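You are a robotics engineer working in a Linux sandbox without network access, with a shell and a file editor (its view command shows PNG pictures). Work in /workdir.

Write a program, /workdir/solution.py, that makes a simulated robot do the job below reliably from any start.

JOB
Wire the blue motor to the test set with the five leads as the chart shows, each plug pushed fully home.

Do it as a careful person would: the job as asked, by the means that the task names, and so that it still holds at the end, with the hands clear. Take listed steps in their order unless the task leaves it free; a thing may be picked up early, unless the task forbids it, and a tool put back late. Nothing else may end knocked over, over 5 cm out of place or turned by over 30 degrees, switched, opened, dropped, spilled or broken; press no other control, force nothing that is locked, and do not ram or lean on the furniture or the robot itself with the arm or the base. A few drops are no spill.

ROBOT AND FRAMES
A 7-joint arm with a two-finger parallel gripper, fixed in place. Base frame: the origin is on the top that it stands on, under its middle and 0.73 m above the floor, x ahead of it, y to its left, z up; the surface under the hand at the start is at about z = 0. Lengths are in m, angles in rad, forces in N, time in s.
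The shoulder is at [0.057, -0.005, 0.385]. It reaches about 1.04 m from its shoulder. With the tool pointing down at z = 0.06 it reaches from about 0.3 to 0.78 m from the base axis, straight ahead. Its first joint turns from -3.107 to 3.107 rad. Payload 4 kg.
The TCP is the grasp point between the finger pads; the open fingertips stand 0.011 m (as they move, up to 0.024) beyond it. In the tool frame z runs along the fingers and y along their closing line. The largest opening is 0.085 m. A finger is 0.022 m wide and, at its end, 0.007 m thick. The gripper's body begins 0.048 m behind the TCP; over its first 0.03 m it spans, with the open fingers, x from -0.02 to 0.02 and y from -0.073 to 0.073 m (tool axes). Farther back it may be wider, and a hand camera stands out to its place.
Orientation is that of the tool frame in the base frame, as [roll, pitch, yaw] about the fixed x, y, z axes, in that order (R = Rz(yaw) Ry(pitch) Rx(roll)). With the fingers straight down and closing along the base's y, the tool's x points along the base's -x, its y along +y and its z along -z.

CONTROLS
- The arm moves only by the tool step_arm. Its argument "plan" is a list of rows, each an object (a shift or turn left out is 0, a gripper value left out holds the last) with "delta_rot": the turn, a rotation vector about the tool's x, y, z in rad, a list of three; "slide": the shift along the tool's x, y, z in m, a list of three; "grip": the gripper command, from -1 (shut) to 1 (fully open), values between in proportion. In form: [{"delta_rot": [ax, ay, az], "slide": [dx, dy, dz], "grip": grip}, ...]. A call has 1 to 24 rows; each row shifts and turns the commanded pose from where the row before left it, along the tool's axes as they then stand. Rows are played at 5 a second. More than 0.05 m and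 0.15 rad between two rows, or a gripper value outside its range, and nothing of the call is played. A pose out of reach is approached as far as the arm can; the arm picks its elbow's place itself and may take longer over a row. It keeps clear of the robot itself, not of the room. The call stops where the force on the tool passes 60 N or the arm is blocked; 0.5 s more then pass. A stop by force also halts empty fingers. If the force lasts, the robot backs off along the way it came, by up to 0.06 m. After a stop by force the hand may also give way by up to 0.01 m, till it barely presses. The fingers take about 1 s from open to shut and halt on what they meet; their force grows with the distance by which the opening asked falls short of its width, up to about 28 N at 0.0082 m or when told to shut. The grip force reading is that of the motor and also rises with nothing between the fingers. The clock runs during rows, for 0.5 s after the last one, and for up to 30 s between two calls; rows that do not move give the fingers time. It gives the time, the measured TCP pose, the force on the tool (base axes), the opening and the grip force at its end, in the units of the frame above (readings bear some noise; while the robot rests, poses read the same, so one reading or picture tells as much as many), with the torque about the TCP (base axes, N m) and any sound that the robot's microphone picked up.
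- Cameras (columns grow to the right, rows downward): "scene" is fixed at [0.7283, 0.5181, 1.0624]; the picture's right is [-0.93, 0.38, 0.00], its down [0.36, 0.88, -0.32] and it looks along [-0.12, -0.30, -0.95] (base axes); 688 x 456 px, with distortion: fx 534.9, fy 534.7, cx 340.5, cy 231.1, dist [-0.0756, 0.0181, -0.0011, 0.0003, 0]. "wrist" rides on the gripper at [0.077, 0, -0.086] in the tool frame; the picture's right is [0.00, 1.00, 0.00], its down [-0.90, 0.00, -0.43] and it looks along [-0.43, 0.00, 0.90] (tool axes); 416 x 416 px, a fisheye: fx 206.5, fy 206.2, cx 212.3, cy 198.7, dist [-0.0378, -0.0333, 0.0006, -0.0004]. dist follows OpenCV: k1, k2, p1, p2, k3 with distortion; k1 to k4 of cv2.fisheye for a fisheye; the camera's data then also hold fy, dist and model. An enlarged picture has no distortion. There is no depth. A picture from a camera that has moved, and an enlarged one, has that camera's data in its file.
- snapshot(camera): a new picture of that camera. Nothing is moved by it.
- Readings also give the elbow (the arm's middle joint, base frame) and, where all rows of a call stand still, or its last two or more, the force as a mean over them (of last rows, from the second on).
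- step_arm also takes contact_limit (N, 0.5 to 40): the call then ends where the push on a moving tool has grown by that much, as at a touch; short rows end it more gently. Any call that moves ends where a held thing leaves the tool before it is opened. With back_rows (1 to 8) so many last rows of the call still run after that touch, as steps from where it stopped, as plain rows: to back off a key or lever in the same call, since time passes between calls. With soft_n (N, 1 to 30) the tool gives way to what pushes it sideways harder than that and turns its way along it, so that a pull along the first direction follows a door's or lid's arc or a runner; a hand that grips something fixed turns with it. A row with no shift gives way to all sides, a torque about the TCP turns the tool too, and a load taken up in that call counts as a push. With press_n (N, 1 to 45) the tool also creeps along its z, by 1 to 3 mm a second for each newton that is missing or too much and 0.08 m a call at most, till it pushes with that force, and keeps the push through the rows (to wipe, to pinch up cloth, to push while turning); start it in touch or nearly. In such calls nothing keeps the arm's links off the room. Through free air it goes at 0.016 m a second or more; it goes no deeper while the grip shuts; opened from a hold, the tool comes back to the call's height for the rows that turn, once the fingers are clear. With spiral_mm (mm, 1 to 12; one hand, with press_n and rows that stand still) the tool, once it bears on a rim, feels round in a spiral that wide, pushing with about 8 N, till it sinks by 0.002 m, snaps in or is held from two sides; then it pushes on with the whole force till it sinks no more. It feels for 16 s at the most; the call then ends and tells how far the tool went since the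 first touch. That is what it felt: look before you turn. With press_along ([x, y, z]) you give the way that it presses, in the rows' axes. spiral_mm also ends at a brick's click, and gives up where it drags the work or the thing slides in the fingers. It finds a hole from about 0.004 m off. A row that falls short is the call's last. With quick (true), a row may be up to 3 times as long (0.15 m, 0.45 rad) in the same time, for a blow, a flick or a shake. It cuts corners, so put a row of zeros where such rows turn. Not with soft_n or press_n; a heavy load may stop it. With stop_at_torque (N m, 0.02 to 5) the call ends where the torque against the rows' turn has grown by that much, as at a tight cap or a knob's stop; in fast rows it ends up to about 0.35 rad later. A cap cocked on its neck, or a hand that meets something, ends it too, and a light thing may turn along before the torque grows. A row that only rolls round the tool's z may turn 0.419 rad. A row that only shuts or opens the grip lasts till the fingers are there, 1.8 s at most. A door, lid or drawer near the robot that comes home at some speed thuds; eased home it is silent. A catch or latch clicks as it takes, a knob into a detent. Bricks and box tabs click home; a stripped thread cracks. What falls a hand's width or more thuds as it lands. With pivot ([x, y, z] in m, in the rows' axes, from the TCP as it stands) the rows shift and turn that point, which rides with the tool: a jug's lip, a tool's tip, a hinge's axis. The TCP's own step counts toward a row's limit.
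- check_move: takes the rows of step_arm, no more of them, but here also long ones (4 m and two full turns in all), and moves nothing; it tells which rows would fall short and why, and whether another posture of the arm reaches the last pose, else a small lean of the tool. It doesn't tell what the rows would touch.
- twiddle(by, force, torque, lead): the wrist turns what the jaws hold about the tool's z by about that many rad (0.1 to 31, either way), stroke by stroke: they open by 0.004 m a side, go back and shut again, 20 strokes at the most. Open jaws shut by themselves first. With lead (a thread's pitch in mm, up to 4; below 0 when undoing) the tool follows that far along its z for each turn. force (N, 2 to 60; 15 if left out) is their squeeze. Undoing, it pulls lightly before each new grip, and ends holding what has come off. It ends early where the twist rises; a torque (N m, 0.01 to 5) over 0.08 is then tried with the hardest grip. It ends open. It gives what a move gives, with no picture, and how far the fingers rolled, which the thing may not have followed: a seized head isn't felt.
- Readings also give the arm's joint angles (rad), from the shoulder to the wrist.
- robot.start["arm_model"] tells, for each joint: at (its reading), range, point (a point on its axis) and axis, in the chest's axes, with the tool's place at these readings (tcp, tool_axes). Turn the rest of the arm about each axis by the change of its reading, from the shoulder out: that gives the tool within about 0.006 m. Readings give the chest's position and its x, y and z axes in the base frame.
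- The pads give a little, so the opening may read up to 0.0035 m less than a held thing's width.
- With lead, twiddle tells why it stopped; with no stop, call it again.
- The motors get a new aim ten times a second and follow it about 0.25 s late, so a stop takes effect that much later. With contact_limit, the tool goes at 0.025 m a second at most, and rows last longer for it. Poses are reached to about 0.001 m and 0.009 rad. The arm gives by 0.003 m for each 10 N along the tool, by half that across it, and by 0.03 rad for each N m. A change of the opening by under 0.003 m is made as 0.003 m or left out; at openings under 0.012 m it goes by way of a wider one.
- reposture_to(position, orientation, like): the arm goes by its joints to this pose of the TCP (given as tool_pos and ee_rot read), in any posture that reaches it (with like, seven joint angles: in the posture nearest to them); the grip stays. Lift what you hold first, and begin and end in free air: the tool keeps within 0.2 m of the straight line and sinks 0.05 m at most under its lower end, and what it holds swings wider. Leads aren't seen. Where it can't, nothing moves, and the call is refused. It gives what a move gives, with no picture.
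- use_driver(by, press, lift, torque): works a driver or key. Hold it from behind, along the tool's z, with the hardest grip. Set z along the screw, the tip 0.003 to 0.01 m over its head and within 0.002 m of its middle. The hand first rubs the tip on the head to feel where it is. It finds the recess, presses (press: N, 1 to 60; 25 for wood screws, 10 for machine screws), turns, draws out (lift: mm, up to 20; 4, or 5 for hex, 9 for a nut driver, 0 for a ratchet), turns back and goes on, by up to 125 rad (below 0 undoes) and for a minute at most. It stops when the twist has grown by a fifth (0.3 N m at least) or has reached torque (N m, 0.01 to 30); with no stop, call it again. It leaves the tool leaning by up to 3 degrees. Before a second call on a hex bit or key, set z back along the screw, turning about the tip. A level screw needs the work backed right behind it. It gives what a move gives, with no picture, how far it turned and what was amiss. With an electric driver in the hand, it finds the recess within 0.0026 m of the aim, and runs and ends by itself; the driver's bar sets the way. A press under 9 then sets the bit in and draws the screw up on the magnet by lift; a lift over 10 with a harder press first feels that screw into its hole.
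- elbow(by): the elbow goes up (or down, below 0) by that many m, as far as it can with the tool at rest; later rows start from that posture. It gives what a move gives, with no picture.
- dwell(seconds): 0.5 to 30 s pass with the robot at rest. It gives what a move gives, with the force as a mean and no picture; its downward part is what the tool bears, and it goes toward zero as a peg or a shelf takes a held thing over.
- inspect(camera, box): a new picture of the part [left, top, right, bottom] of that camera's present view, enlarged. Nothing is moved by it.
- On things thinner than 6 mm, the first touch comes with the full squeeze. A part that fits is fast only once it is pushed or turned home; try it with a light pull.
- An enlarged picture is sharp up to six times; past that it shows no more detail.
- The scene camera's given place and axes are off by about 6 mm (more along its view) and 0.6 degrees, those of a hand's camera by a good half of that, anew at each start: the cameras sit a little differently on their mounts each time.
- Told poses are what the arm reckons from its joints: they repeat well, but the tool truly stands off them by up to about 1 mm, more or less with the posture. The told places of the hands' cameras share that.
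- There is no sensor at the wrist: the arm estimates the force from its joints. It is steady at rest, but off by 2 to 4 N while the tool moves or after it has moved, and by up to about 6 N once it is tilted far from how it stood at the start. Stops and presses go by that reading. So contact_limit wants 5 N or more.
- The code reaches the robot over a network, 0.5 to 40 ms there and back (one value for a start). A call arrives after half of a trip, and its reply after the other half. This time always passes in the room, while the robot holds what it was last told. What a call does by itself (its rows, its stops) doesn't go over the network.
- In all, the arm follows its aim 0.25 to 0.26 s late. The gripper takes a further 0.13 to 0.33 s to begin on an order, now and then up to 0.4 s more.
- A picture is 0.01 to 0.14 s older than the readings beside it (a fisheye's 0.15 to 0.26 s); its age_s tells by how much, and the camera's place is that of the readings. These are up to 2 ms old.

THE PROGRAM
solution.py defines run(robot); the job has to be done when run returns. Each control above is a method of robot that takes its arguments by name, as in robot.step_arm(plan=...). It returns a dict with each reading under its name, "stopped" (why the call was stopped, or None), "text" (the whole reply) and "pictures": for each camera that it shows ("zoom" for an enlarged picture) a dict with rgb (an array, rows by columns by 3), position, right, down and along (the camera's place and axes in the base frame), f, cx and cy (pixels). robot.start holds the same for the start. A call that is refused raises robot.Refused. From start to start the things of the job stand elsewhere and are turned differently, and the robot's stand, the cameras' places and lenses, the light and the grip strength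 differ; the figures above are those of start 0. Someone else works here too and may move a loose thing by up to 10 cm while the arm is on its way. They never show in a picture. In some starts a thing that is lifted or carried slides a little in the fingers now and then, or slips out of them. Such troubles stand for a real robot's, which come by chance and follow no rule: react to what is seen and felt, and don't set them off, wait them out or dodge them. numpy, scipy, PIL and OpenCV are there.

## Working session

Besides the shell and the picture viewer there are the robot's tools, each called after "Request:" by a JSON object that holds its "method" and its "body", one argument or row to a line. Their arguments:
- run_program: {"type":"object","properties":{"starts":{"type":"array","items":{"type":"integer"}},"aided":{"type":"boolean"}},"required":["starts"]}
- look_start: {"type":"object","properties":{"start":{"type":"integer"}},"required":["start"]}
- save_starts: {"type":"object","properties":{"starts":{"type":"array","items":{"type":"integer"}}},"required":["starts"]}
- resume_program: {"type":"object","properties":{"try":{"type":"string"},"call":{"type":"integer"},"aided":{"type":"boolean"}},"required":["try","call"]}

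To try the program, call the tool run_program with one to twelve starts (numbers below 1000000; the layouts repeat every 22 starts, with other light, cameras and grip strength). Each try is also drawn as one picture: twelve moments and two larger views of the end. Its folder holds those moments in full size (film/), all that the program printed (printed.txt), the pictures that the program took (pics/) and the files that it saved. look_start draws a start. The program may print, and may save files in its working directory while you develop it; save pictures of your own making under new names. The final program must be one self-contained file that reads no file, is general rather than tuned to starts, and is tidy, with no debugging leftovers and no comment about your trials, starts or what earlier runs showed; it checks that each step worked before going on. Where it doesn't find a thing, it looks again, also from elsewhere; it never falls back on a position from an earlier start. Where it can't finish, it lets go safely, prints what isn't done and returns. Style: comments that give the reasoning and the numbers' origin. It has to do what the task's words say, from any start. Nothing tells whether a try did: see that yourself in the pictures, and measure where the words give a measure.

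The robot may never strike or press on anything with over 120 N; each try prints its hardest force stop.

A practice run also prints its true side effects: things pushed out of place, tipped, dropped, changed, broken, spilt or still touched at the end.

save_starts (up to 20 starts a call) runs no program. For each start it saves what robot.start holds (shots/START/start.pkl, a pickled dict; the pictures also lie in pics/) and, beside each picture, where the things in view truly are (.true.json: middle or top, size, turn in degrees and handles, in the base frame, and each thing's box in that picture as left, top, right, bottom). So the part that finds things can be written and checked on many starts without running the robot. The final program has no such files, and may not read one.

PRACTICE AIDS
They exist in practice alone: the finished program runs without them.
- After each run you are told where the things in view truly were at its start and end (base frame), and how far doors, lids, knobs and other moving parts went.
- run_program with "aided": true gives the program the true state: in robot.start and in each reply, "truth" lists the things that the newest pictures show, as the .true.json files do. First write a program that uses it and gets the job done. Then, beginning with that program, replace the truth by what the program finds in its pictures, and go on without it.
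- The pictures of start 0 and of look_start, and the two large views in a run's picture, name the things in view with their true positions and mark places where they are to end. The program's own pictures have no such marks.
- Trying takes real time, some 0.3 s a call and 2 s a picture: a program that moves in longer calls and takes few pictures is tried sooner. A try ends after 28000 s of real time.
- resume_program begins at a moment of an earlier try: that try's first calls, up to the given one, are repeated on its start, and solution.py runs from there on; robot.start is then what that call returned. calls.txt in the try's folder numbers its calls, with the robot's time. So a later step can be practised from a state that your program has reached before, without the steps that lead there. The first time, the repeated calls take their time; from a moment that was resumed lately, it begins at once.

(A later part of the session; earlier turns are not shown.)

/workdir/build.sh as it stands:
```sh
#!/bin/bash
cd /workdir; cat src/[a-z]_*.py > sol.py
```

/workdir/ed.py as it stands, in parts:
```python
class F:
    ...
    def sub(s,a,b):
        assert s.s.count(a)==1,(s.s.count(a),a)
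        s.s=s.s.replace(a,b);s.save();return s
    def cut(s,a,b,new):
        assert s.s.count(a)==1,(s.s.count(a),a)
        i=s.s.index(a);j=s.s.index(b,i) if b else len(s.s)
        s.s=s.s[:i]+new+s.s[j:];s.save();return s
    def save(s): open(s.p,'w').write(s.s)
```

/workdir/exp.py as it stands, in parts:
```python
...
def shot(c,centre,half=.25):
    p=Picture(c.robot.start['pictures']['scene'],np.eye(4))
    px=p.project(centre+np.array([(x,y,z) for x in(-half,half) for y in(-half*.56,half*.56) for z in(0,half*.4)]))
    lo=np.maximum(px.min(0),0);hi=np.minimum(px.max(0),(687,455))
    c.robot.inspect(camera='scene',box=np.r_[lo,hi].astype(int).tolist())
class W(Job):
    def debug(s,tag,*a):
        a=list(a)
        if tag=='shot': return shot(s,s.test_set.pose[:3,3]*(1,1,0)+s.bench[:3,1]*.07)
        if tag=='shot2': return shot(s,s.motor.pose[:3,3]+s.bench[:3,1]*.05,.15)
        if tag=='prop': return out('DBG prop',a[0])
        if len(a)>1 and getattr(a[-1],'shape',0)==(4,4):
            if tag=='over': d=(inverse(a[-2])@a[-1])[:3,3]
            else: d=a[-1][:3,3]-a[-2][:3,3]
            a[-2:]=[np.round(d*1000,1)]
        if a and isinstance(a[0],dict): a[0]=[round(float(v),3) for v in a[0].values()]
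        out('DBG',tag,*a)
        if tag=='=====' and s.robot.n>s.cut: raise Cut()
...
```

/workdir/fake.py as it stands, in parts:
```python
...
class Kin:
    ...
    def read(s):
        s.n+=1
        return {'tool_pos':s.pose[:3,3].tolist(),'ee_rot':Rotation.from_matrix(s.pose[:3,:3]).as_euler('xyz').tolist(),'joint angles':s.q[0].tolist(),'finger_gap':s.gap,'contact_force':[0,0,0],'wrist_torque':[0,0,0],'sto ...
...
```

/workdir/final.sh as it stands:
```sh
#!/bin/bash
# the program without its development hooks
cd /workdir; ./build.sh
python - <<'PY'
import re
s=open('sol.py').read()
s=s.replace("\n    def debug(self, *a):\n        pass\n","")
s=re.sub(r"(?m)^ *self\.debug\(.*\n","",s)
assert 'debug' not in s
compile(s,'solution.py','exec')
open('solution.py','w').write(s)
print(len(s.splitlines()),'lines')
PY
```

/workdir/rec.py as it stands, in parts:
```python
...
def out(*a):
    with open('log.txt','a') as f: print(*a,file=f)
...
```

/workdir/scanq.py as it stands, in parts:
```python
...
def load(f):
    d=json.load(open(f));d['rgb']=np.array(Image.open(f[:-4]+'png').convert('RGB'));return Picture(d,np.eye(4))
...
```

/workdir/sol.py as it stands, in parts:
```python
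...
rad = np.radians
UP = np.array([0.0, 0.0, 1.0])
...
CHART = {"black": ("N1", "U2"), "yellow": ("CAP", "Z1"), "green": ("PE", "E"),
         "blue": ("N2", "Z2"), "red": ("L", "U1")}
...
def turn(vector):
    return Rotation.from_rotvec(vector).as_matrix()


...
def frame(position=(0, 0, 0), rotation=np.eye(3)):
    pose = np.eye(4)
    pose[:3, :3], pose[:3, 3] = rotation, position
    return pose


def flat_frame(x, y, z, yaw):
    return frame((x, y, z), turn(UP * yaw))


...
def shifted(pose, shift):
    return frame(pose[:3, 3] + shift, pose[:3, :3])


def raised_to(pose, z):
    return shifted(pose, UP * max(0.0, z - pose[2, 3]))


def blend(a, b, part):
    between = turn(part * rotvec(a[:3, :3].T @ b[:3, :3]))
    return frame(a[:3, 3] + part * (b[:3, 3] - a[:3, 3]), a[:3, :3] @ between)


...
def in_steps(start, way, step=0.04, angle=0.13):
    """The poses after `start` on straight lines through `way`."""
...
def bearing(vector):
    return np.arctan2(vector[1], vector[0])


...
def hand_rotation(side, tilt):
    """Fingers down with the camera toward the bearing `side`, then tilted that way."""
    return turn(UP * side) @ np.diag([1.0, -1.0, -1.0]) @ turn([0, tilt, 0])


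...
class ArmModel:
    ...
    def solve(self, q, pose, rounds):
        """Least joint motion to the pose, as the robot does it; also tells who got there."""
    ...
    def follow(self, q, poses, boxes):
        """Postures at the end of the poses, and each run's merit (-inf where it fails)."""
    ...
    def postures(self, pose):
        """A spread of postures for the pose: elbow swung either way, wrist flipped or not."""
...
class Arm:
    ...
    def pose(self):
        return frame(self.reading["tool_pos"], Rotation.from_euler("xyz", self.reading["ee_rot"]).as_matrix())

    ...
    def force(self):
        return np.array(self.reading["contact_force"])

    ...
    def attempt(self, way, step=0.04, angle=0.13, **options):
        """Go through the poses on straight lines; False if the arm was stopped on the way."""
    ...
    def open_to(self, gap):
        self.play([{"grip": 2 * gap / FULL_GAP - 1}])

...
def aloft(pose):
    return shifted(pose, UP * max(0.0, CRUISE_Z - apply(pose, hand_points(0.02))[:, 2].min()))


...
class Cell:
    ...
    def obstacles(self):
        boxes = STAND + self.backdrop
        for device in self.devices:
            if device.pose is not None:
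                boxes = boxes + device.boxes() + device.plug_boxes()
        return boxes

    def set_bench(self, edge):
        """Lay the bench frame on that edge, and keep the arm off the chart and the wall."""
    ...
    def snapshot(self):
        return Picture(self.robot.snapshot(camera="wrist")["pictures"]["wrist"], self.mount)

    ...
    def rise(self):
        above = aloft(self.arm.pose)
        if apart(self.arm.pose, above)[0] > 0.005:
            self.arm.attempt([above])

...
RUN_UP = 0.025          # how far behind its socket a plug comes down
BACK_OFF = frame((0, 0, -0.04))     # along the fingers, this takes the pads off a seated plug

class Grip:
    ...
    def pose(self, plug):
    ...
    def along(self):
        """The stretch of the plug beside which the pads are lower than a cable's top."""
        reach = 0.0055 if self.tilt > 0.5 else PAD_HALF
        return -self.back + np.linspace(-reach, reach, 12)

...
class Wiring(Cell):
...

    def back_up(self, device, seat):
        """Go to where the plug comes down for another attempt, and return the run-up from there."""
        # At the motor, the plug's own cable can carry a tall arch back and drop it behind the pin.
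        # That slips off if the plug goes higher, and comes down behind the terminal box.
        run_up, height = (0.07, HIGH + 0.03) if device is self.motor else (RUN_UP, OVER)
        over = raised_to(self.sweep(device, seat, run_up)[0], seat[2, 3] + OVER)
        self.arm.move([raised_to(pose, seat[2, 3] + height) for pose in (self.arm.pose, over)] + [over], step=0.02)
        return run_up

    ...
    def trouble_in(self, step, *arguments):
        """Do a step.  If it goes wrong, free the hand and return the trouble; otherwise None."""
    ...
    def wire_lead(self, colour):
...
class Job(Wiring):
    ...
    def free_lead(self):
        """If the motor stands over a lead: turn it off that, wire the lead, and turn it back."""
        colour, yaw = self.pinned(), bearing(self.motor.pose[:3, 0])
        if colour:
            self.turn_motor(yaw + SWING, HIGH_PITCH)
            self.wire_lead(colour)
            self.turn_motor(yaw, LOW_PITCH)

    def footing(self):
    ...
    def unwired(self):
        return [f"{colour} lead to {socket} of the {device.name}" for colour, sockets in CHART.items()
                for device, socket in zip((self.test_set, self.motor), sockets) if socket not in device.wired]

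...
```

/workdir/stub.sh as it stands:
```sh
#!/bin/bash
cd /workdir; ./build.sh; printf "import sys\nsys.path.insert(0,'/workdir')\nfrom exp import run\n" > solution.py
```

View /workdir/v/m.png

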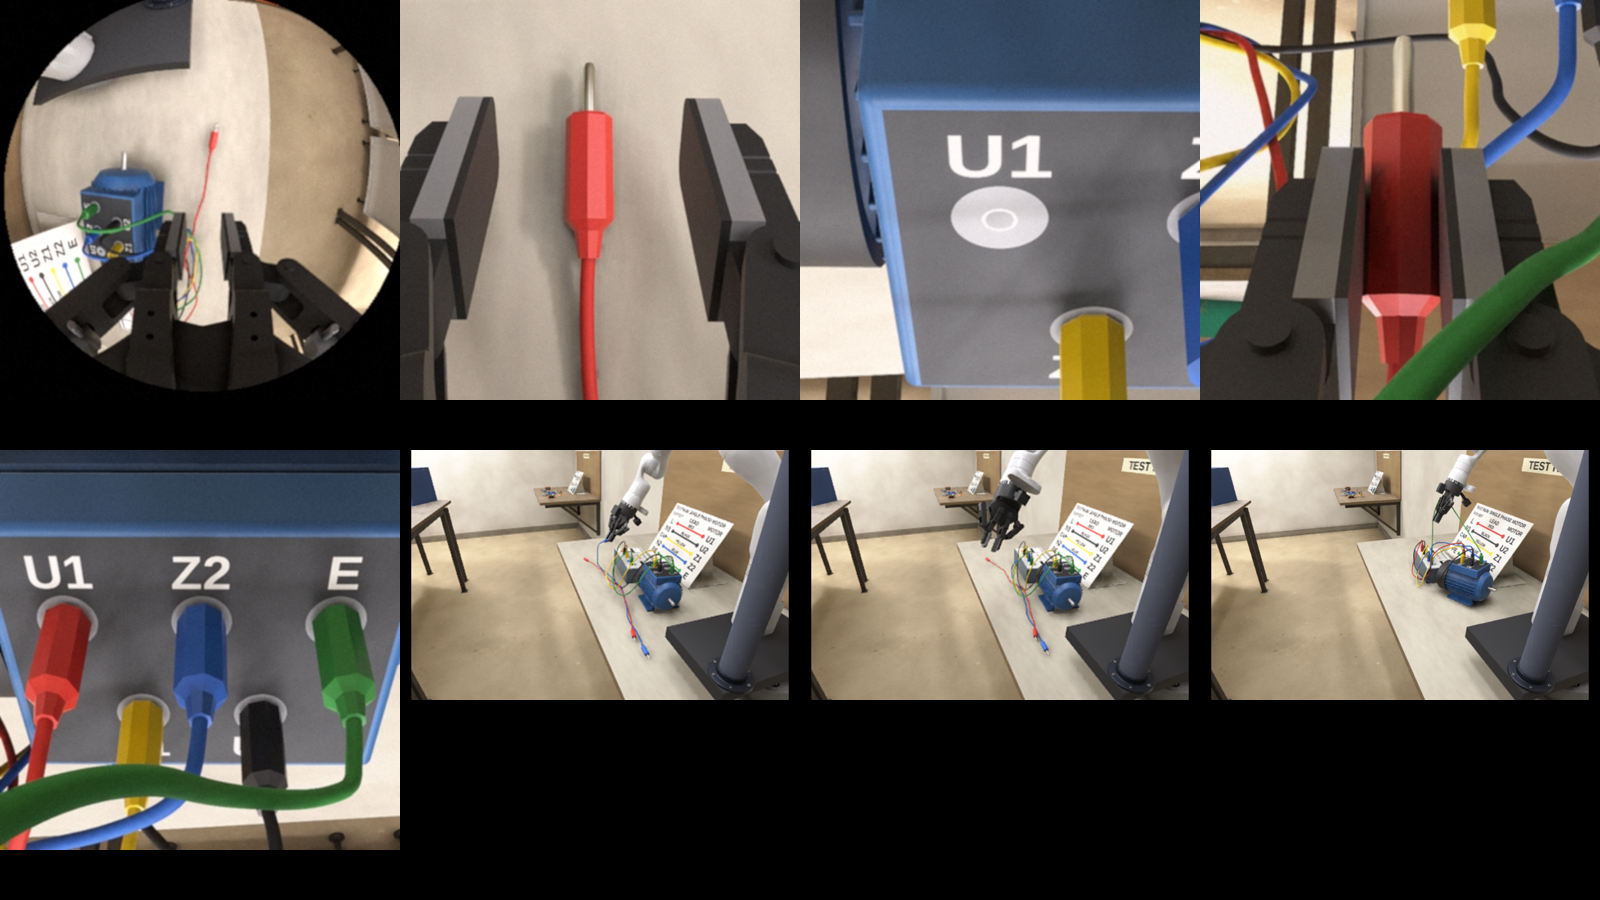

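```bash
cd /workdir; cat ed.py; python - <<'E'
from ed import F
F('e').sub('''    def back_up(self, device, seat):''','''    def is_tethered(self):
        """Rise till a lead that hung on the hand would be taut, and tell whether one holds the hand back."""
        arm, start = self.arm, self.arm.pose
        # 10 N neither draws a plug nor moves a device.
        is_free = arm.attempt([raised_to(start, TAUT_Z)], step=0.01, contact_limit=10)
        self.debug("tether", is_free, arm.pose[2, 3].round(3), arm.force.tolist())
        self.debug("look")
        if not is_free:
            arm.attempt([start], step=0.02)
        return not is_free

    def shed_leads(self):
        """Make sure that no wired lead hangs on the hand, where it would drag the devices along.

        A loop rests behind a finger's knuckle, and slips off once that points down.
        """
        arm = self.arm
        if not self.is_tethered():
            return
        middle = (self.motor.pose[:3, 3] + self.test_set.pose[:3, 3]) / 2 * (1, 1, 0) + 0.08 * self.bench[:3, 1]
        leaning = frame(middle, hand_rotation(bearing(-self.bench[:3, 1]), -rad(50)))
        self.rise()
        arm.open_to(0)
        for spin in rad([90, -90, 160, -160]):
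            way = [aloft(leaning @ frame(rotation=turn(UP * part * spin))) for part in (0, 0.5, 1)]
            merit = arm.model.follow(arm.joints, in_steps(arm.pose, way + [raised_to(way[-1], TAUT_Z)]), self.obstacles())[1][0]
            self.debug("spin", np.degrees(spin), merit)
            if merit > 0:
                arm.attempt(way, step=0.02, angle=0.1, contact_limit=14)
                self.debug("look")
                if not self.is_tethered():
                    return
                arm.attempt(way[1::-1], step=0.02, angle=0.1, contact_limit=14)
        print("A lead still hangs on the hand.")

    def back_up(self, device, seat):''')
F('e').sub('''BACK_OFF = frame''','''TAUT_Z = 0.45           # the middle of a wired lead can be raised to 0.41 m at most
BACK_OFF = frame''')
s=open('exp.py').read()
s=s.replace("        if tag=='prop'","        if tag=='look':\n            s.robot.snapshot(camera='wrist');return shot(s,s.arm.pose[:3,3]*(1,1,0)+(0.03,0.03,s.arm.pose[2,3]-.12),.24)\n        if tag=='prop'")
open('exp.py','w').write(s)
E
cat > res.py <<'E'
from exp import *
def go(rb):
    now=rb.last;rb.start=pickle.load(open('/workdir/shots/138/start.pkl','rb'));rb.n=906
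    c=W(rb);c.arm.reading=now;rb.job=c
    c.motor.pose=flat_frame(.365,.095,.138,rad(-6));c.test_set.pose=flat_frame(.640,.072,.07,rad(-7))
    c.motor.wired={v[1]:k for k,v in CHART.items()};c.test_set.wired={v[0]:k for k,v in CHART.items()}
    c.set_bench(flat_frame(.67,.37,0,rad(-3)))
    c.debug('look')
    c.shed_leads()
E
git diff --stat 2>/dev/null; ./stub.sh; python -c "import res"
```

```text
class F:
    def __init__(s,n): s.p=next(iter(__import__('glob').glob(f'/workdir/src/{n}_*.py')));s.s=open(s.p).read()
    def sub(s,a,b):
        assert s.s.count(a)==1,(s.s.count(a),a)
        s.s=s.s.replace(a,b);s.save();return s
    def cut(s,a,b,new):
        assert s.s.count(a)==1,(s.s.count(a),a)
        i=s.s.index(a);j=s.s.index(b,i) if b else len(s.s)
        s.s=s.s[:i]+new+s.s[j:];s.save();return s
    def save(s): open(s.p,'w').write(s.s)
```

Request:
{"method": "resume_program", "body": {
  "try": "069_start138",
  "call": 906
}}

```text
start 138: the program ran to its end; ended at 1399 s after 16 calls; force stops 0; side effects: none; picture: runs/071_start138/film.png
truly, at the start (base frame, m): red test lead middle [0.563, 0.249, 0.008]; red plug middle [0.871, 0.229, 0.006], turned 90.0 degrees; red plug middle [0.255, 0.264, 0.006], turned -87.0 degrees; black test lead middle [0.627, 0.254, 0.005]; black plug middle [0.935, 0.282, 0.006], turned 90.0 degrees; black plug middle [0.322, 0.199, 0.007], turned -81.0 degrees; yellow test lead middle [0.557, 0.323, 0.002]; yellow plug middle [0.866, 0.308, 0.006], turned 61.0 degrees; yellow plug middle [0.248, 0.337, 0.006], turned 47.0 degrees; blue test lead middle [0.465, 0.235, 0.002]; blue plug middle [0.772, 0.222, 0.006], turned 104.0 degrees; blue plug middle [0.158, 0.247, 0.006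], turned 88.0 degrees; green test lead middle [0.433, 0.294, 0.002]; green plug middle [0.742, 0.295, 0.006], turned 78.0 degrees; green plug middle [0.123, 0.292, 0.006], turned 79.0 degrees; blue motor middle [0.365, 0.095, 0.069], turned 174.0 degrees
truly, at the end (base frame, m): red test lead middle [0.54, 0.153, 0.103]; red plug middle [0.723, 0.1, 0.081], turned 128.0 degrees; red plug middle [0.401, 0.074, 0.149], turned -115.0 degrees; black test lead middle [0.506, 0.16, 0.096]; black plug middle [0.683, 0.105, 0.081], turned -52.0 degrees; black plug middle [0.348, 0.116, 0.149], turned 9.0 degrees; yellow test lead middle [0.5, 0.162, 0.093]; yellow plug middle [0.643, 0.11, 0.081], turned 82.0 degrees; yellow plug middle [0.386, 0.112, 0.149], turned -96.0 degrees; blue test lead middle [0.485, 0.152, 0.107]; blue plug middle [0.604, 0.115, 0.081], turned -4.0 degrees; blue plug middle [0.364, 0.078, 0.149], turned -82.0 degrees; green test lead middle [0.445, 0.062, 0.191]; green plug middle [0.564, 0.12, 0.081], turned 84.0 degrees; green plug middle [0.326, 0.082, 0.149], turned -86.0 degrees; blue motor middle [0.365, 0.095, 0.069], turned 174.0 degrees
```

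```bash
cd /workdir; cat runs/071_start138/log.txt | cut -c1-230; python - <<'E'
from PIL import Image
import glob
fs=sorted(glob.glob('runs/071_start138/pics/*.png'),key=lambda f:int(f.split('/')[-1].split('_')[0]))
print(fs)
n=(len(fs)+1)//2
m=Image.new('RGB',(2*1000,420*((n+1)//2)))
for i,f in enumerate(fs):
    x=Image.open(f).convert('RGB');x.thumbnail((580,420));k=i//2
    m.paste(x,(1000*(k%2)+420*(i%2),420*(k//2)))
m.save('v/m.png')
E
```

```text
907 pic wrist f 206.5 
908 pic zoom f 1183.1 
909 step t 1375.4 p [0.3922, 0.034, 0.2843] F [-5.1, 0.2, -6.0] gap 0.0225 q [-0.6, 0.4, -0.1, 2.1, 2.4, -1.1, 2.4] hed_leads/is_tethered/attempt/play ['stopped in row 10: the force on the tool changed by as much as was asked; the
DBG tether False 0.284 [-5.1, 0.2, -6.0]
910 pic wrist f 206.5 shed_leads/is_tethered
911 pic zoom f 1113.7 shed_leads/is_tethered
912 step t 1377.0 p [0.3967, 0.0297, 0.1989] F [-4.7, 0.2, -2.3] gap 0.0225 q [-0.6, 0.6, -0.1, 2.1, 2.3, -0.9, 2.7] hed_leads/is_tethered/attempt/play 
913 step t 1378.0 p [0.3943, 0.0312, 0.274] F [-5.4, 1.6, -5.5] gap 0.0225 q [-0.6, 0.4, -0.1, 2.1, 2.4, -1.0, 2.5] shed_leads/rise/attempt/play 
914 step t 1379.1 p [0.3959, 0.0305, 0.2751] F [-5.4, -1.5, -4.0] gap 0.0 q [-0.6, 0.4, -0.1, 2.1, 2.4, -1.0, 2.5] shed_leads/open_to/play 
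DBG spin 90.0 0.6630209979628909
915 step t 1386.9 p [0.5056, 0.1637, 0.2734] F [-8.6, -3.4, -5.3] gap 0.0 q [-0.3, 0.7, -0.2, 1.9, 2.2, -1.0, 2.2] shed_leads/attempt/play 
916 step t 1389.4 p [0.5067, 0.1632, 0.2793] F [-5.1, -0.6, -3.1] gap 0.0 q [-0.2, 0.6, -0.1, 1.8, 2.1, -1.1, 1.3] shed_leads/attempt/play 
917 step t 1390.9 p [0.5073, 0.1633, 0.2778] F [-4.8, -0.8, -1.7] gap 0.0 q [-0.2, 0.6, 0.0, 1.8, 2.1, -1.1, 0.8] shed_leads/attempt/play 
918 pic wrist f 206.5 shed_leads
919 pic zoom f 1416.1 shed_leads
920 step t 1398.4 p [0.5067, 0.1624, 0.4499] F [-5.2, -1.6, -3.1] gap 0.0 q [-0.1, 0.4, 0.1, 1.6, 2.2, -1.4, 0.4] hed_leads/is_tethered/attempt/play 
DBG tether True 0.45 [-5.2, -1.6, -3.1]
921 pic wrist f 206.5 shed_leads/is_tethered
922 pic zoom f 1270.6 shed_leads/is_tethered
DBG ===== END 10 t 1398.4 real 75
['runs/071_start138/pics/971_wrist.png', 'runs/071_start138/pics/972_zoom.png', 'runs/071_start138/pics/975_wrist.png', 'runs/071_start138/pics/976_zoom.png', 'runs/071_start138/pics/983_wrist.png', 'runs/071_start138/pics/984_zoom.png', 'runs/071_start138/pics/986_wrist.png', 'runs/071_start138/pics/987_zoom.png']
```

View /workdir/v/m.png

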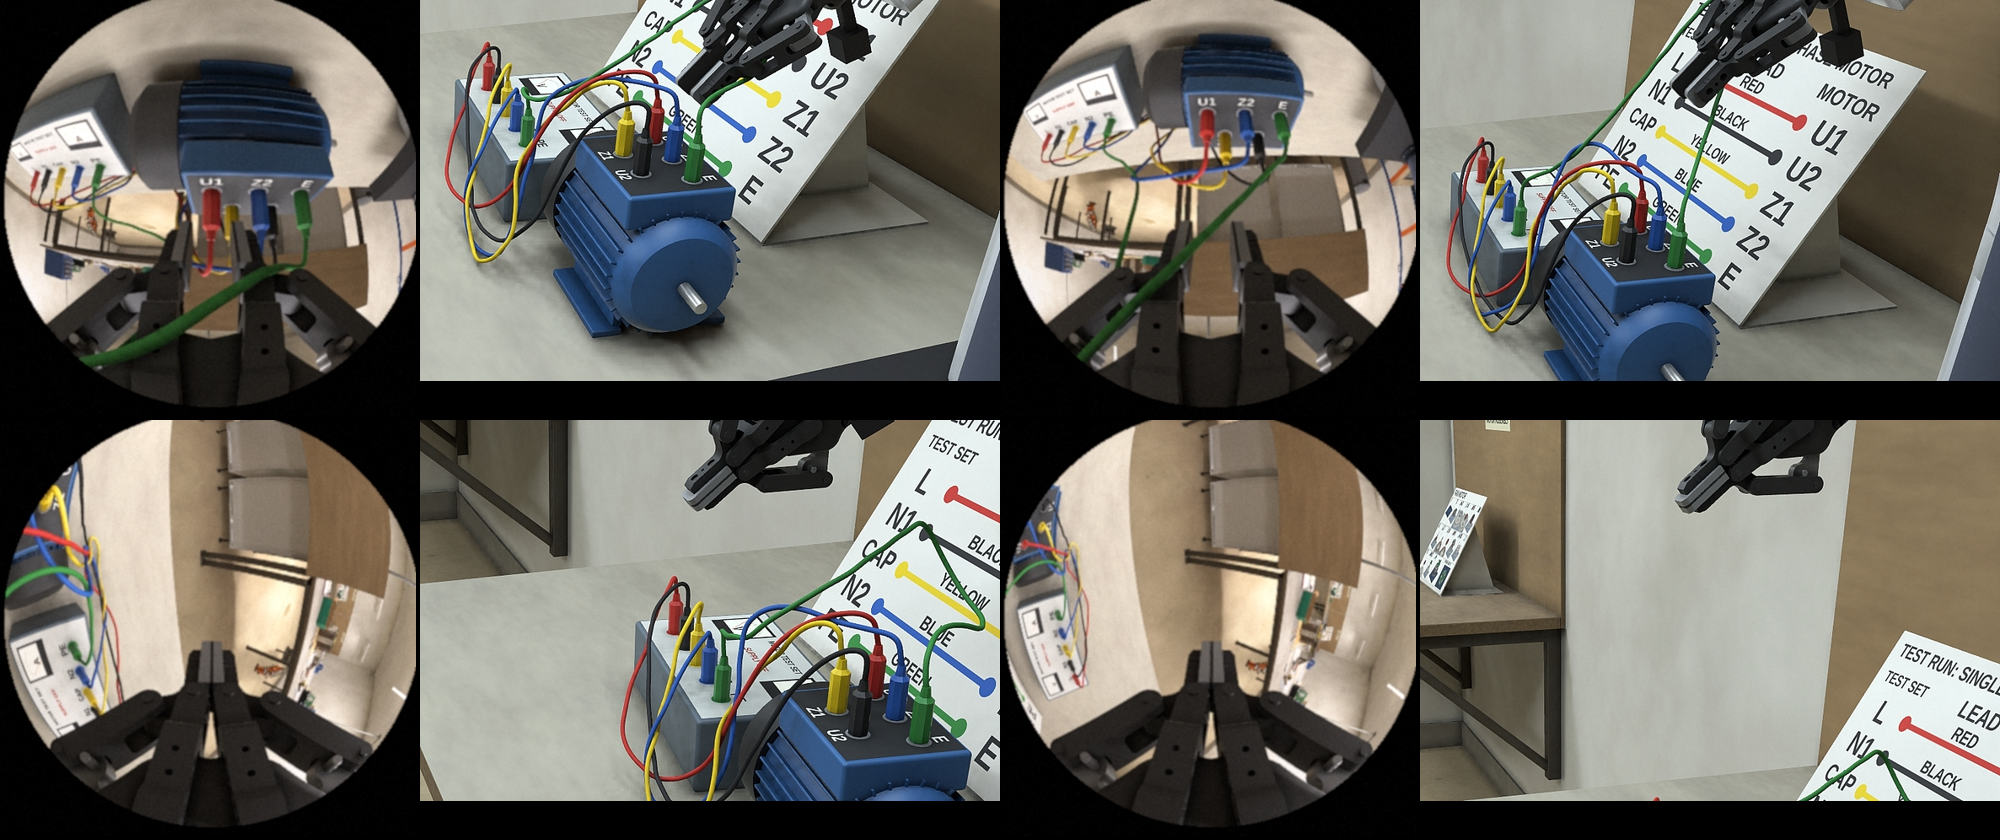

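```bash
cd /workdir; python - <<'E'
from ed import F
F('e').cut('    def is_tethered(self):','    def back_up(self','''    def is_tethered(self):
        """Rise till a lead that hung on the hand would be taut, and tell whether one holds the hand back."""
        arm, start = self.arm, self.arm.pose
        # A short move first takes up the joints' friction.  10 N neither draws a plug nor moves a device.
        arm.attempt([shifted(start, UP * 0.015)])
        if arm.attempt([raised_to(start, TAUT_Z)], step=0.01, contact_limit=10) or not arm.reading["stopped"]:
            self.debug("free", arm.force.tolist())
            return False
        self.debug("tethered", arm.pose[2, 3].round(3), arm.force.tolist())
        self.debug("look")
        arm.attempt([start], step=0.02)
        return True

    def droops(self, finger):
        """Ways to between the devices, where wired leads are slack, that end with that finger (1 or -1) underneath."""
        arm = self.arm
        middle = (self.motor.pose[:3, 3] + self.test_set.pose[:3, 3]) / 2 * (1, 1, 0) + 0.08 * self.bench[:3, 1]
        start = frame(middle, arm.pose[:3, :3])
        for side in bearing(self.bench[:3, 0]) + rad([-90, -120, -150, 180, 150, 120, -60, 90]):
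            end = frame(middle, hand_rotation(side, -rad(50)) @ turn(UP * finger * np.pi / 2))
            way = [aloft(blend(start, end, part)) for part in (0, 0.5, 1)]
            if arm.model.follow(arm.joints, in_steps(arm.pose, way + [raised_to(way[-1], TAUT_Z)]), self.obstacles())[1][0] > 0.15:
                yield way

    def shed_leads(self):
        """Make sure that no wired lead hangs on the hand, which would drag the devices along.

        Such a loop rests behind a finger's knuckle, and slips off once that points down.
        """
        arm = self.arm
        if not self.is_tethered():
            return
        arm.attempt([aloft(arm.pose)], step=0.01, contact_limit=10)
        arm.open_to(0)
        for finger in (1, -1, 1, -1):
            for way in itertools.islice(self.droops(finger), 1):
                # The turn makes the force reading drift, hence the higher limit.
                arm.attempt(way, step=0.02, angle=0.1, contact_limit=14)
                self.debug("look")
                if not self.is_tethered():
                    return
                arm.attempt(way[1::-1], step=0.02, angle=0.1, contact_limit=14)
        print("A lead may still hang on the hand.")

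''')
F('f').sub('''                self.wire_lead(colour)
            for device''','''                self.wire_lead(colour)
                self.shed_leads()
            for device''')
E
cat > res.py <<'E'
from exp import *
def setup(rb,now):
    c=W(rb);c.arm.reading=now;rb.job=c
    c.motor.pose=flat_frame(.365,.095,.138,rad(-6));c.test_set.pose=flat_frame(.640,.072,.07,rad(-7))
    c.motor.wired={v[1]:k for k,v in CHART.items()};c.test_set.wired={v[0]:k for k,v in CHART.items()}
    c.set_bench(flat_frame(.67,.37,0,rad(-3)))
    return c
def go(rb):
    now=rb.last;rb.start=pickle.load(open('/workdir/shots/138/start.pkl','rb'));rb.n=906
    c=setup(rb,now);d=c.droops;c.droops=lambda f:d(-f)
    c.shed_leads()
    for device in c.devices: c.trouble_in(c.check_sockets,device)
    c.rise();out(c.unwired())
E
./stub.sh; python - <<'E'
from res import *
class R: start=pickle.load(open('/workdir/shots/138/start.pkl','rb'))
print(R.start['arm_model']['range'])
c=setup(R,dict(R.start));m=c.arm.model
p=frame((.396,.03,.275),hand_rotation(rad(-96),-rad(42)))
for q in [np.array([[-0.6,0.4,-0.1,2.1,2.4,-1.0,2.5]])]+[x[None] for x in m.postures(p)[::12]]:
    q,ok=m.solve(q,p,20)
    c.arm.reading={'tool_pos':p[:3,3],'ee_rot':Rotation.from_matrix(p[:3,:3]).as_euler('xyz'),'joint angles':q[0]}
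    print(q.round(1),ok,[[round(np.degrees(bearing(-w[-1][:3,2]))) for w in c.droops(f)] for f in(1,-1)])
E
```

```text
[[-3.05433, 3.05433], [-2.19911, 2.19911], [-3.05433, 3.05433], [0.03491, 2.53073], [-3.05433, 3.05433], [-2.04204, 2.04204], [-3.05433, 3.05433]]
[[-0.6  0.5 -0.1  2.1  2.4 -1.1  2.5]] [ True] [[-93, -123, -63], []]
[[-1.2  1.6 -2.   2.1 -2.2 -1.3  0.6]] [ True] [[], []]
[[-1.1  0.6 -0.9  2.1  2.8 -0.8  2. ]] [ True] [[], []]
[[-0.9  0.5 -0.5  2.1 -0.6  0.9 -0.8]] [ True] [[-93, 147, 117, -63], [177]]
[[-0.1  0.5  0.5  2.1  2.2 -1.3  2.7]] [ True] [[-93, -123], [117, 87]]
[[-0.6  0.5 -0.1  2.1 -0.7  1.1 -0.6]] [ True] [[-93, -123, 147, 117, -63], [-93, -123, 177, -63]]
[[ 0.2  0.6  1.   2.1 -1.   1.5 -0.3]] [ True] [[-93, -123, 117, 87], [-93, -123, 147, 117]]
```

Request:
{"method": "resume_program", "body": {
  "try": "069_start138",
  "call": 906
}}

```text
start 138: the program ran to its end; ended at 1415 s after 29 calls; force stops 0; side effects: none; picture: runs/072_start138/film.png
truly, at the start (base frame, m): red test lead middle [0.563, 0.249, 0.008]; red plug middle [0.871, 0.229, 0.006], turned 90.0 degrees; red plug middle [0.255, 0.264, 0.006], turned -87.0 degrees; black test lead middle [0.627, 0.254, 0.005]; black plug middle [0.935, 0.282, 0.006], turned 90.0 degrees; black plug middle [0.322, 0.199, 0.007], turned -81.0 degrees; yellow test lead middle [0.557, 0.323, 0.002]; yellow plug middle [0.866, 0.308, 0.006], turned 61.0 degrees; yellow plug middle [0.248, 0.337, 0.006], turned 47.0 degrees; blue test lead middle [0.465, 0.235, 0.002]; blue plug middle [0.772, 0.222, 0.006], turned 104.0 degrees; blue plug middle [0.158, 0.247, 0.006], turned 88.0 degrees; green test lead middle [0.433, 0.294, 0.002]; green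 plug middle [0.742, 0.295, 0.006], turned 78.0 degrees; green plug middle [0.123, 0.292, 0.006], turned 79.0 degrees; blue motor middle [0.365, 0.095, 0.069], turned 174.0 degrees
truly, at the end (base frame, m): red test lead middle [0.54, 0.152, 0.102]; red plug middle [0.723, 0.1, 0.081], turned 128.0 degrees; red plug middle [0.401, 0.074, 0.149], turned -115.0 degrees; black test lead middle [0.506, 0.159, 0.096]; black plug middle [0.683, 0.105, 0.081], turned -52.0 degrees; black plug middle [0.348, 0.116, 0.149], turned 9.0 degrees; yellow test lead middle [0.5, 0.161, 0.093]; yellow plug middle [0.643, 0.11, 0.081], turned 82.0 degrees; yellow plug middle [0.386, 0.112, 0.149], turned -96.0 degrees; blue test lead middle [0.485, 0.151, 0.106]; blue plug middle [0.604, 0.115, 0.081], turned -4.0 degrees; blue plug middle [0.364, 0.078, 0.149], turned -82.0 degrees; green test lead middle [0.446, 0.062, 0.192]; green plug middle [0.564, 0.12, 0.081], turned 84.0 degrees; green plug middle [0.326, 0.082, 0.149], turned -87.0 degrees; motor test set middle [0.638, 0.072, 0.035], turned 173.0 degrees
```

```bash
cd /workdir; R=$(ls -d runs/*_start138 | tail -1); cat $R/log.txt | cut -c1-170; cat $R/printed.txt; python - $R <<'E'
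from PIL import Image
import glob,sys
fs=sorted(glob.glob(sys.argv[1]+'/pics/*.png'),key=lambda f:int(f.split('/')[-1].split('_')[0]))
n=(len(fs)+1)//2
m=Image.new('RGB',(2*800,330*((n+1)//2)))
for i,f in enumerate(fs):
    x=Image.open(f).convert('RGB');x.thumbnail((470,330));k=i//2
    m.paste(x,(800*(k%2)+330*(i%2),330*(k//2)))
m.save('v/m.png')
E
```

```text
907 step t 1371.5 p [0.3967, 0.0303, 0.2119] F [-5.6, -0.3, -1.3] gap 0.0225 q [-0.6, 0.6, -0.1, 2.1, 2.3, -0.9, 2.6] hed_leads/is_tethered/attempt/play 
908 step t 1375.4 p [0.3923, 0.0347, 0.2832] F [-4.5, 0.0, -5.4] gap 0.0225 q [-0.6, 0.4, -0.1, 2.1, 2.4, -1.1, 2.4] hed_leads/is_tethered/attempt/play ['stopped in row 9
DBG tethered 0.283 [-4.5, 0.0, -5.4]
909 pic wrist f 206.5 shed_leads/is_tethered
910 pic zoom f 1118.3 shed_leads/is_tethered
911 step t 1377.0 p [0.3971, 0.0287, 0.1983] F [-3.3, 0.4, -2.1] gap 0.0225 q [-0.6, 0.6, -0.1, 2.1, 2.3, -0.9, 2.7] hed_leads/is_tethered/attempt/play 
912 step t 1380.7 p [0.3956, 0.0313, 0.2747] F [-5.4, 1.5, -4.1] gap 0.0225 q [-0.6, 0.4, -0.1, 2.1, 2.4, -1.1, 2.5] shed_leads/attempt/play 
913 step t 1381.8 p [0.3959, 0.0303, 0.2753] F [-4.7, 0.7, -3.4] gap 0.0 q [-0.6, 0.4, -0.1, 2.1, 2.4, -1.0, 2.5] shed_leads/open_to/play 
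914 step t 1390.0 p [0.5057, 0.1641, 0.2743] F [-9.0, -2.4, -4.8] gap 0.0 q [-0.2, 0.6, -0.2, 1.9, 2.3, -0.9, 2.1] shed_leads/attempt/play 
915 step t 1392.5 p [0.5075, 0.1632, 0.2796] F [-4.5, -1.7, -2.0] gap 0.0 q [-0.2, 0.6, -0.0, 1.8, 2.2, -1.1, 1.2] shed_leads/attempt/play 
916 step t 1394.0 p [0.5073, 0.1635, 0.2781] F [-5.4, -1.4, -1.7] gap 0.0 q [-0.1, 0.6, 0.0, 1.8, 2.1, -1.1, 0.8] shed_leads/attempt/play 
917 pic wrist f 206.5 shed_leads
918 pic zoom f 1416.1 shed_leads
919 step t 1394.9 p [0.5069, 0.1633, 0.2935] F [-5.6, -1.7, -1.9] gap 0.0 q [-0.1, 0.6, 0.0, 1.8, 2.1, -1.1, 0.8] hed_leads/is_tethered/attempt/play 
920 step t 1401.7 p [0.5075, 0.1632, 0.4507] F [-5.2, -0.9, -2.8] gap 0.0 q [-0.1, 0.4, 0.1, 1.6, 2.2, -1.4, 0.4] hed_leads/is_tethered/attempt/play 
DBG free [-5.2, -0.9, -2.8]
922 step t 1403.5 p [0.4518, 0.1249, 0.383] F [-2.5, -0.9, -1.9] gap 0.0 q [-0.2, 0.3, 0.0, 1.8, 2.4, -1.3, 1.0] ace/go_to/travel/move/attempt/play 
923 step t 1405.1 p [0.3951, 0.0857, 0.3162] F [-3.3, -0.7, -1.0] gap 0.0 q [-0.2, 0.3, -0.0, 2.0, 2.6, -1.1, 1.7] ace/go_to/travel/move/attempt/play 
924 step t 1406.3 p [0.3612, 0.0622, 0.2757] F [-2.4, -0.9, -2.7] gap 0.0 q [-0.3, 0.2, -0.1, 2.2, 2.6, -0.9, 2.1] ace/go_to/travel/move/attempt/play 
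925 step t 1407.1 p [0.3612, 0.0619, 0.252] F [-2.1, -1.1, -2.3] gap 0.0 q [-0.3, 0.3, -0.1, 2.3, 2.5, -0.8, 2.2] ckets/face/go_to/move/attempt/play 
926 dwel t 1408.1 p [0.3613, 0.0617, 0.2524] F [-2.7, -1.0, -2.0] gap 0.0 q [-0.3, 0.3, -0.1, 2.3, 2.5, -0.8, 2.2] e_in/check_sockets/face/go_to/rest 
927 pic zoom f 722.7 uble_in/check_sockets/read_rings/enlarge
928 step t 1408.9 p [0.3614, 0.0613, 0.2768] F [-2.3, -0.2, -2.4] gap 0.0 q [-0.3, 0.2, -0.1, 2.2, 2.6, -0.8, 2.1] ckets/face/go_to/rise/attempt/play 
930 step t 1410.7 p [0.5612, 0.0745, 0.2745] F [-3.7, -1.5, -1.8] gap 0.0 q [-0.1, 0.6, -0.0, 1.6, 2.7, -1.0, 1.8] ace/go_to/travel/move/attempt/play 
931 step t 1411.8 p [0.6414, 0.0794, 0.2749] F [-1.0, -1.8, -0.2] gap 0.0 q [-0.1, 0.8, -0.0, 1.3, 2.7, -1.2, 1.7] ace/go_to/travel/move/attempt/play 
932 step t 1413.0 p [0.6404, 0.0782, 0.1842] F [-1.4, -0.5, -0.3] gap 0.0 q [-0.1, 0.9, -0.0, 1.4, 2.6, -1.0, 1.8] ckets/face/go_to/move/attempt/play 
933 dwel t 1414.0 p [0.6403, 0.0781, 0.1844] F [-1.5, -0.9, -1.5] gap 0.0 q [-0.1, 0.9, -0.0, 1.4, 2.6, -1.0, 1.8] e_in/check_sockets/face/go_to/rest 
934 pic zoom f 374.6 uble_in/check_sockets/read_rings/enlarge
935 step t 1415.4 p [0.64, 0.0783, 0.2764] F [-2.6, -2.0, -1.2] gap 0.0 q [-0.1, 0.7, 0.0, 1.3, 2.7, -1.1, 1.8] rise/attempt/play 
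[]
DBG ===== END 10 t 1415.4 real 108
```

View /workdir/v/m.png

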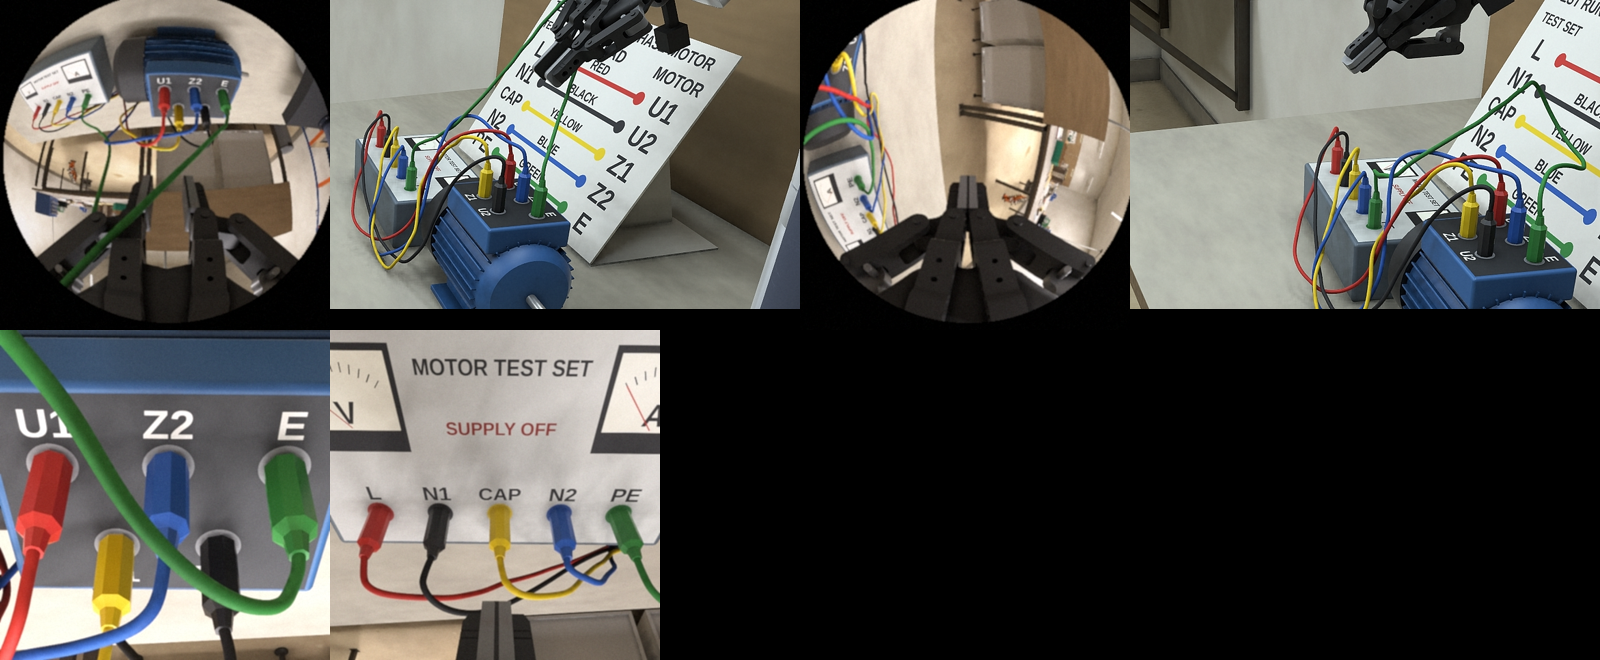

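```bash
cd /workdir; python - <<'E'
from ed import F
F('e').sub('''        for side in bearing(self.bench[:3, 0]) + rad([-90, -120, -150, 180, 150, 120, -60, 90]):
            end = frame(middle, hand_rotation(side, -rad(50)) @ turn(UP * finger * np.pi / 2))
''','''        # The hand leans toward a side of the bench, the back first, and spins as far as the last joint allows.
        for spin, side in itertools.product(rad([90, 60, 35]), rad([-90, -120, -150, 180, 150, 120, -60, 90])):
            end = frame(middle, hand_rotation(bearing(self.bench[:3, 0]) + side, -rad(50)) @ turn(UP * finger * spin))
''')
E
./build.sh; python - <<'E'
from res import *
class R: start=pickle.load(open('/workdir/shots/138/start.pkl','rb'))
c=setup(R,dict(R.start));m=c.arm.model
p=frame((.396,.03,.275),hand_rotation(rad(-96),-rad(42)))
for q in [np.array([[-0.6,0.4,-0.1,2.1,2.4,-1.0,2.5]])]+[x[None] for x in m.postures(p)[24::24]]:
    q,ok=m.solve(q,p,20);t=time.time()
    c.arm.reading={'tool_pos':p[:3,3],'ee_rot':Rotation.from_matrix(p[:3,:3]).as_euler('xyz'),'joint angles':q[0]}
    print(q.round(1),ok,[[(round(np.degrees(bearing(-w[-1][:3,2]))),round(float(w[-1][2,1]),2)) for w in itertools.islice(c.droops(f),3)] for f in(1,-1)],round(time.time()-t,1))
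E
./final.sh; cp solution.py final_v5.py; rm -rf src_ctx19; cp -r src src_ctx19; diff final_v4.py solution.py; python -m pyflakes solution.py 2>&1 | head
```

```text
[[-0.6  0.5 -0.1  2.1  2.4 -1.1  2.5]] [ True] [[(-93, 0.77), (-123, 0.77), (-63, 0.77)], [(147, -0.66), (117, -0.66), (-93, -0.44)]] 0.6
[[-0.9  0.5 -0.5  2.1 -0.6  0.9 -0.8]] [ True] [[(-93, 0.77), (147, 0.77), (117, 0.77)], [(177, -0.77), (177, -0.66), (147, -0.66)]] 0.4
[[-0.6  0.5 -0.1  2.1 -0.7  1.1 -0.6]] [ True] [[(-93, 0.77), (-123, 0.77), (147, 0.77)], [(-93, -0.77), (-123, -0.77), (177, -0.77)]] 0.2
2135 lines
1244a1245
> TAUT_Z = 0.45           # the middle of a wired lead can be raised to 0.41 m at most
1743a1745,1785
>     def is_tethered(self):
>         """Rise till a lead that hung on the hand would be taut, and tell whether one holds the hand back."""
>         arm, start = self.arm, self.arm.pose
>         # A short move first takes up the joints' friction.  10 N neither draws a plug nor moves a device.
>         arm.attempt([shifted(start, UP * 0.015)])
>         if arm.attempt([raised_to(start, TAUT_Z)], step=0.01, contact_limit=10) or not arm.reading["stopped"]:
>             return False
>         arm.attempt([start], step=0.02)
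>         return True
> 
>     def droops(self, finger):
>         """Ways to between the devices, where wired leads are slack, that end with that finger (1 or -1) underneath."""
>         arm = self.arm
>         middle = (self.motor.pose[:3, 3] + self.test_set.pose[:3, 3]) / 2 * (1, 1, 0) + 0.08 * self.bench[:3, 1]
>         start = frame(middle, arm.pose[:3, :3])
>         # The hand leans toward a side of the bench, the back first, and spins as far as the last joint allows.
>         for spin, side in itertools.product(rad([90, 60, 35]), rad([-90, -120, -150, 180, 150, 120, -60, 90])):
>             end = frame(middle, hand_rotation(bearing(self.bench[:3, 0]) + side, -rad(50)) @ turn(UP * finger * spin))
>             way = [aloft(blend(start, end, part)) for part in (0, 0.5, 1)]
>             if arm.model.follow(arm.joints, in_steps(arm.pose, way + [raised_to(way[-1], TAUT_Z)]), self.obstacles())[1][0] > 0.15:
>                 yield way
> 
>     def shed_leads(self):
>         """Make sure that no wired lead hangs on the hand, which would drag the devices along.
> 
>         Such a loop rests behind a finger's knuckle, and slips off once that points down.
>         """
>         arm = self.arm
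>         if not self.is_tethered():
>             return
>         arm.attempt([aloft(arm.pose)], step=0.01, contact_limit=10)
>         arm.open_to(0)
>         for finger in (1, -1, 1, -1):
>             for way in itertools.islice(self.droops(finger), 1):
>                 # The turn makes the force reading drift, hence the higher limit.
>                 arm.attempt(way, step=0.02, angle=0.1, contact_limit=14)
>                 if not self.is_tethered():
>                     return
>                 arm.attempt(way[1::-1], step=0.02, angle=0.1, contact_limit=14)
>         print("A lead may still hang on the hand.")
> 
2075a2118
>                 self.shed_leads()
python3.13: No module named pyflakes
```

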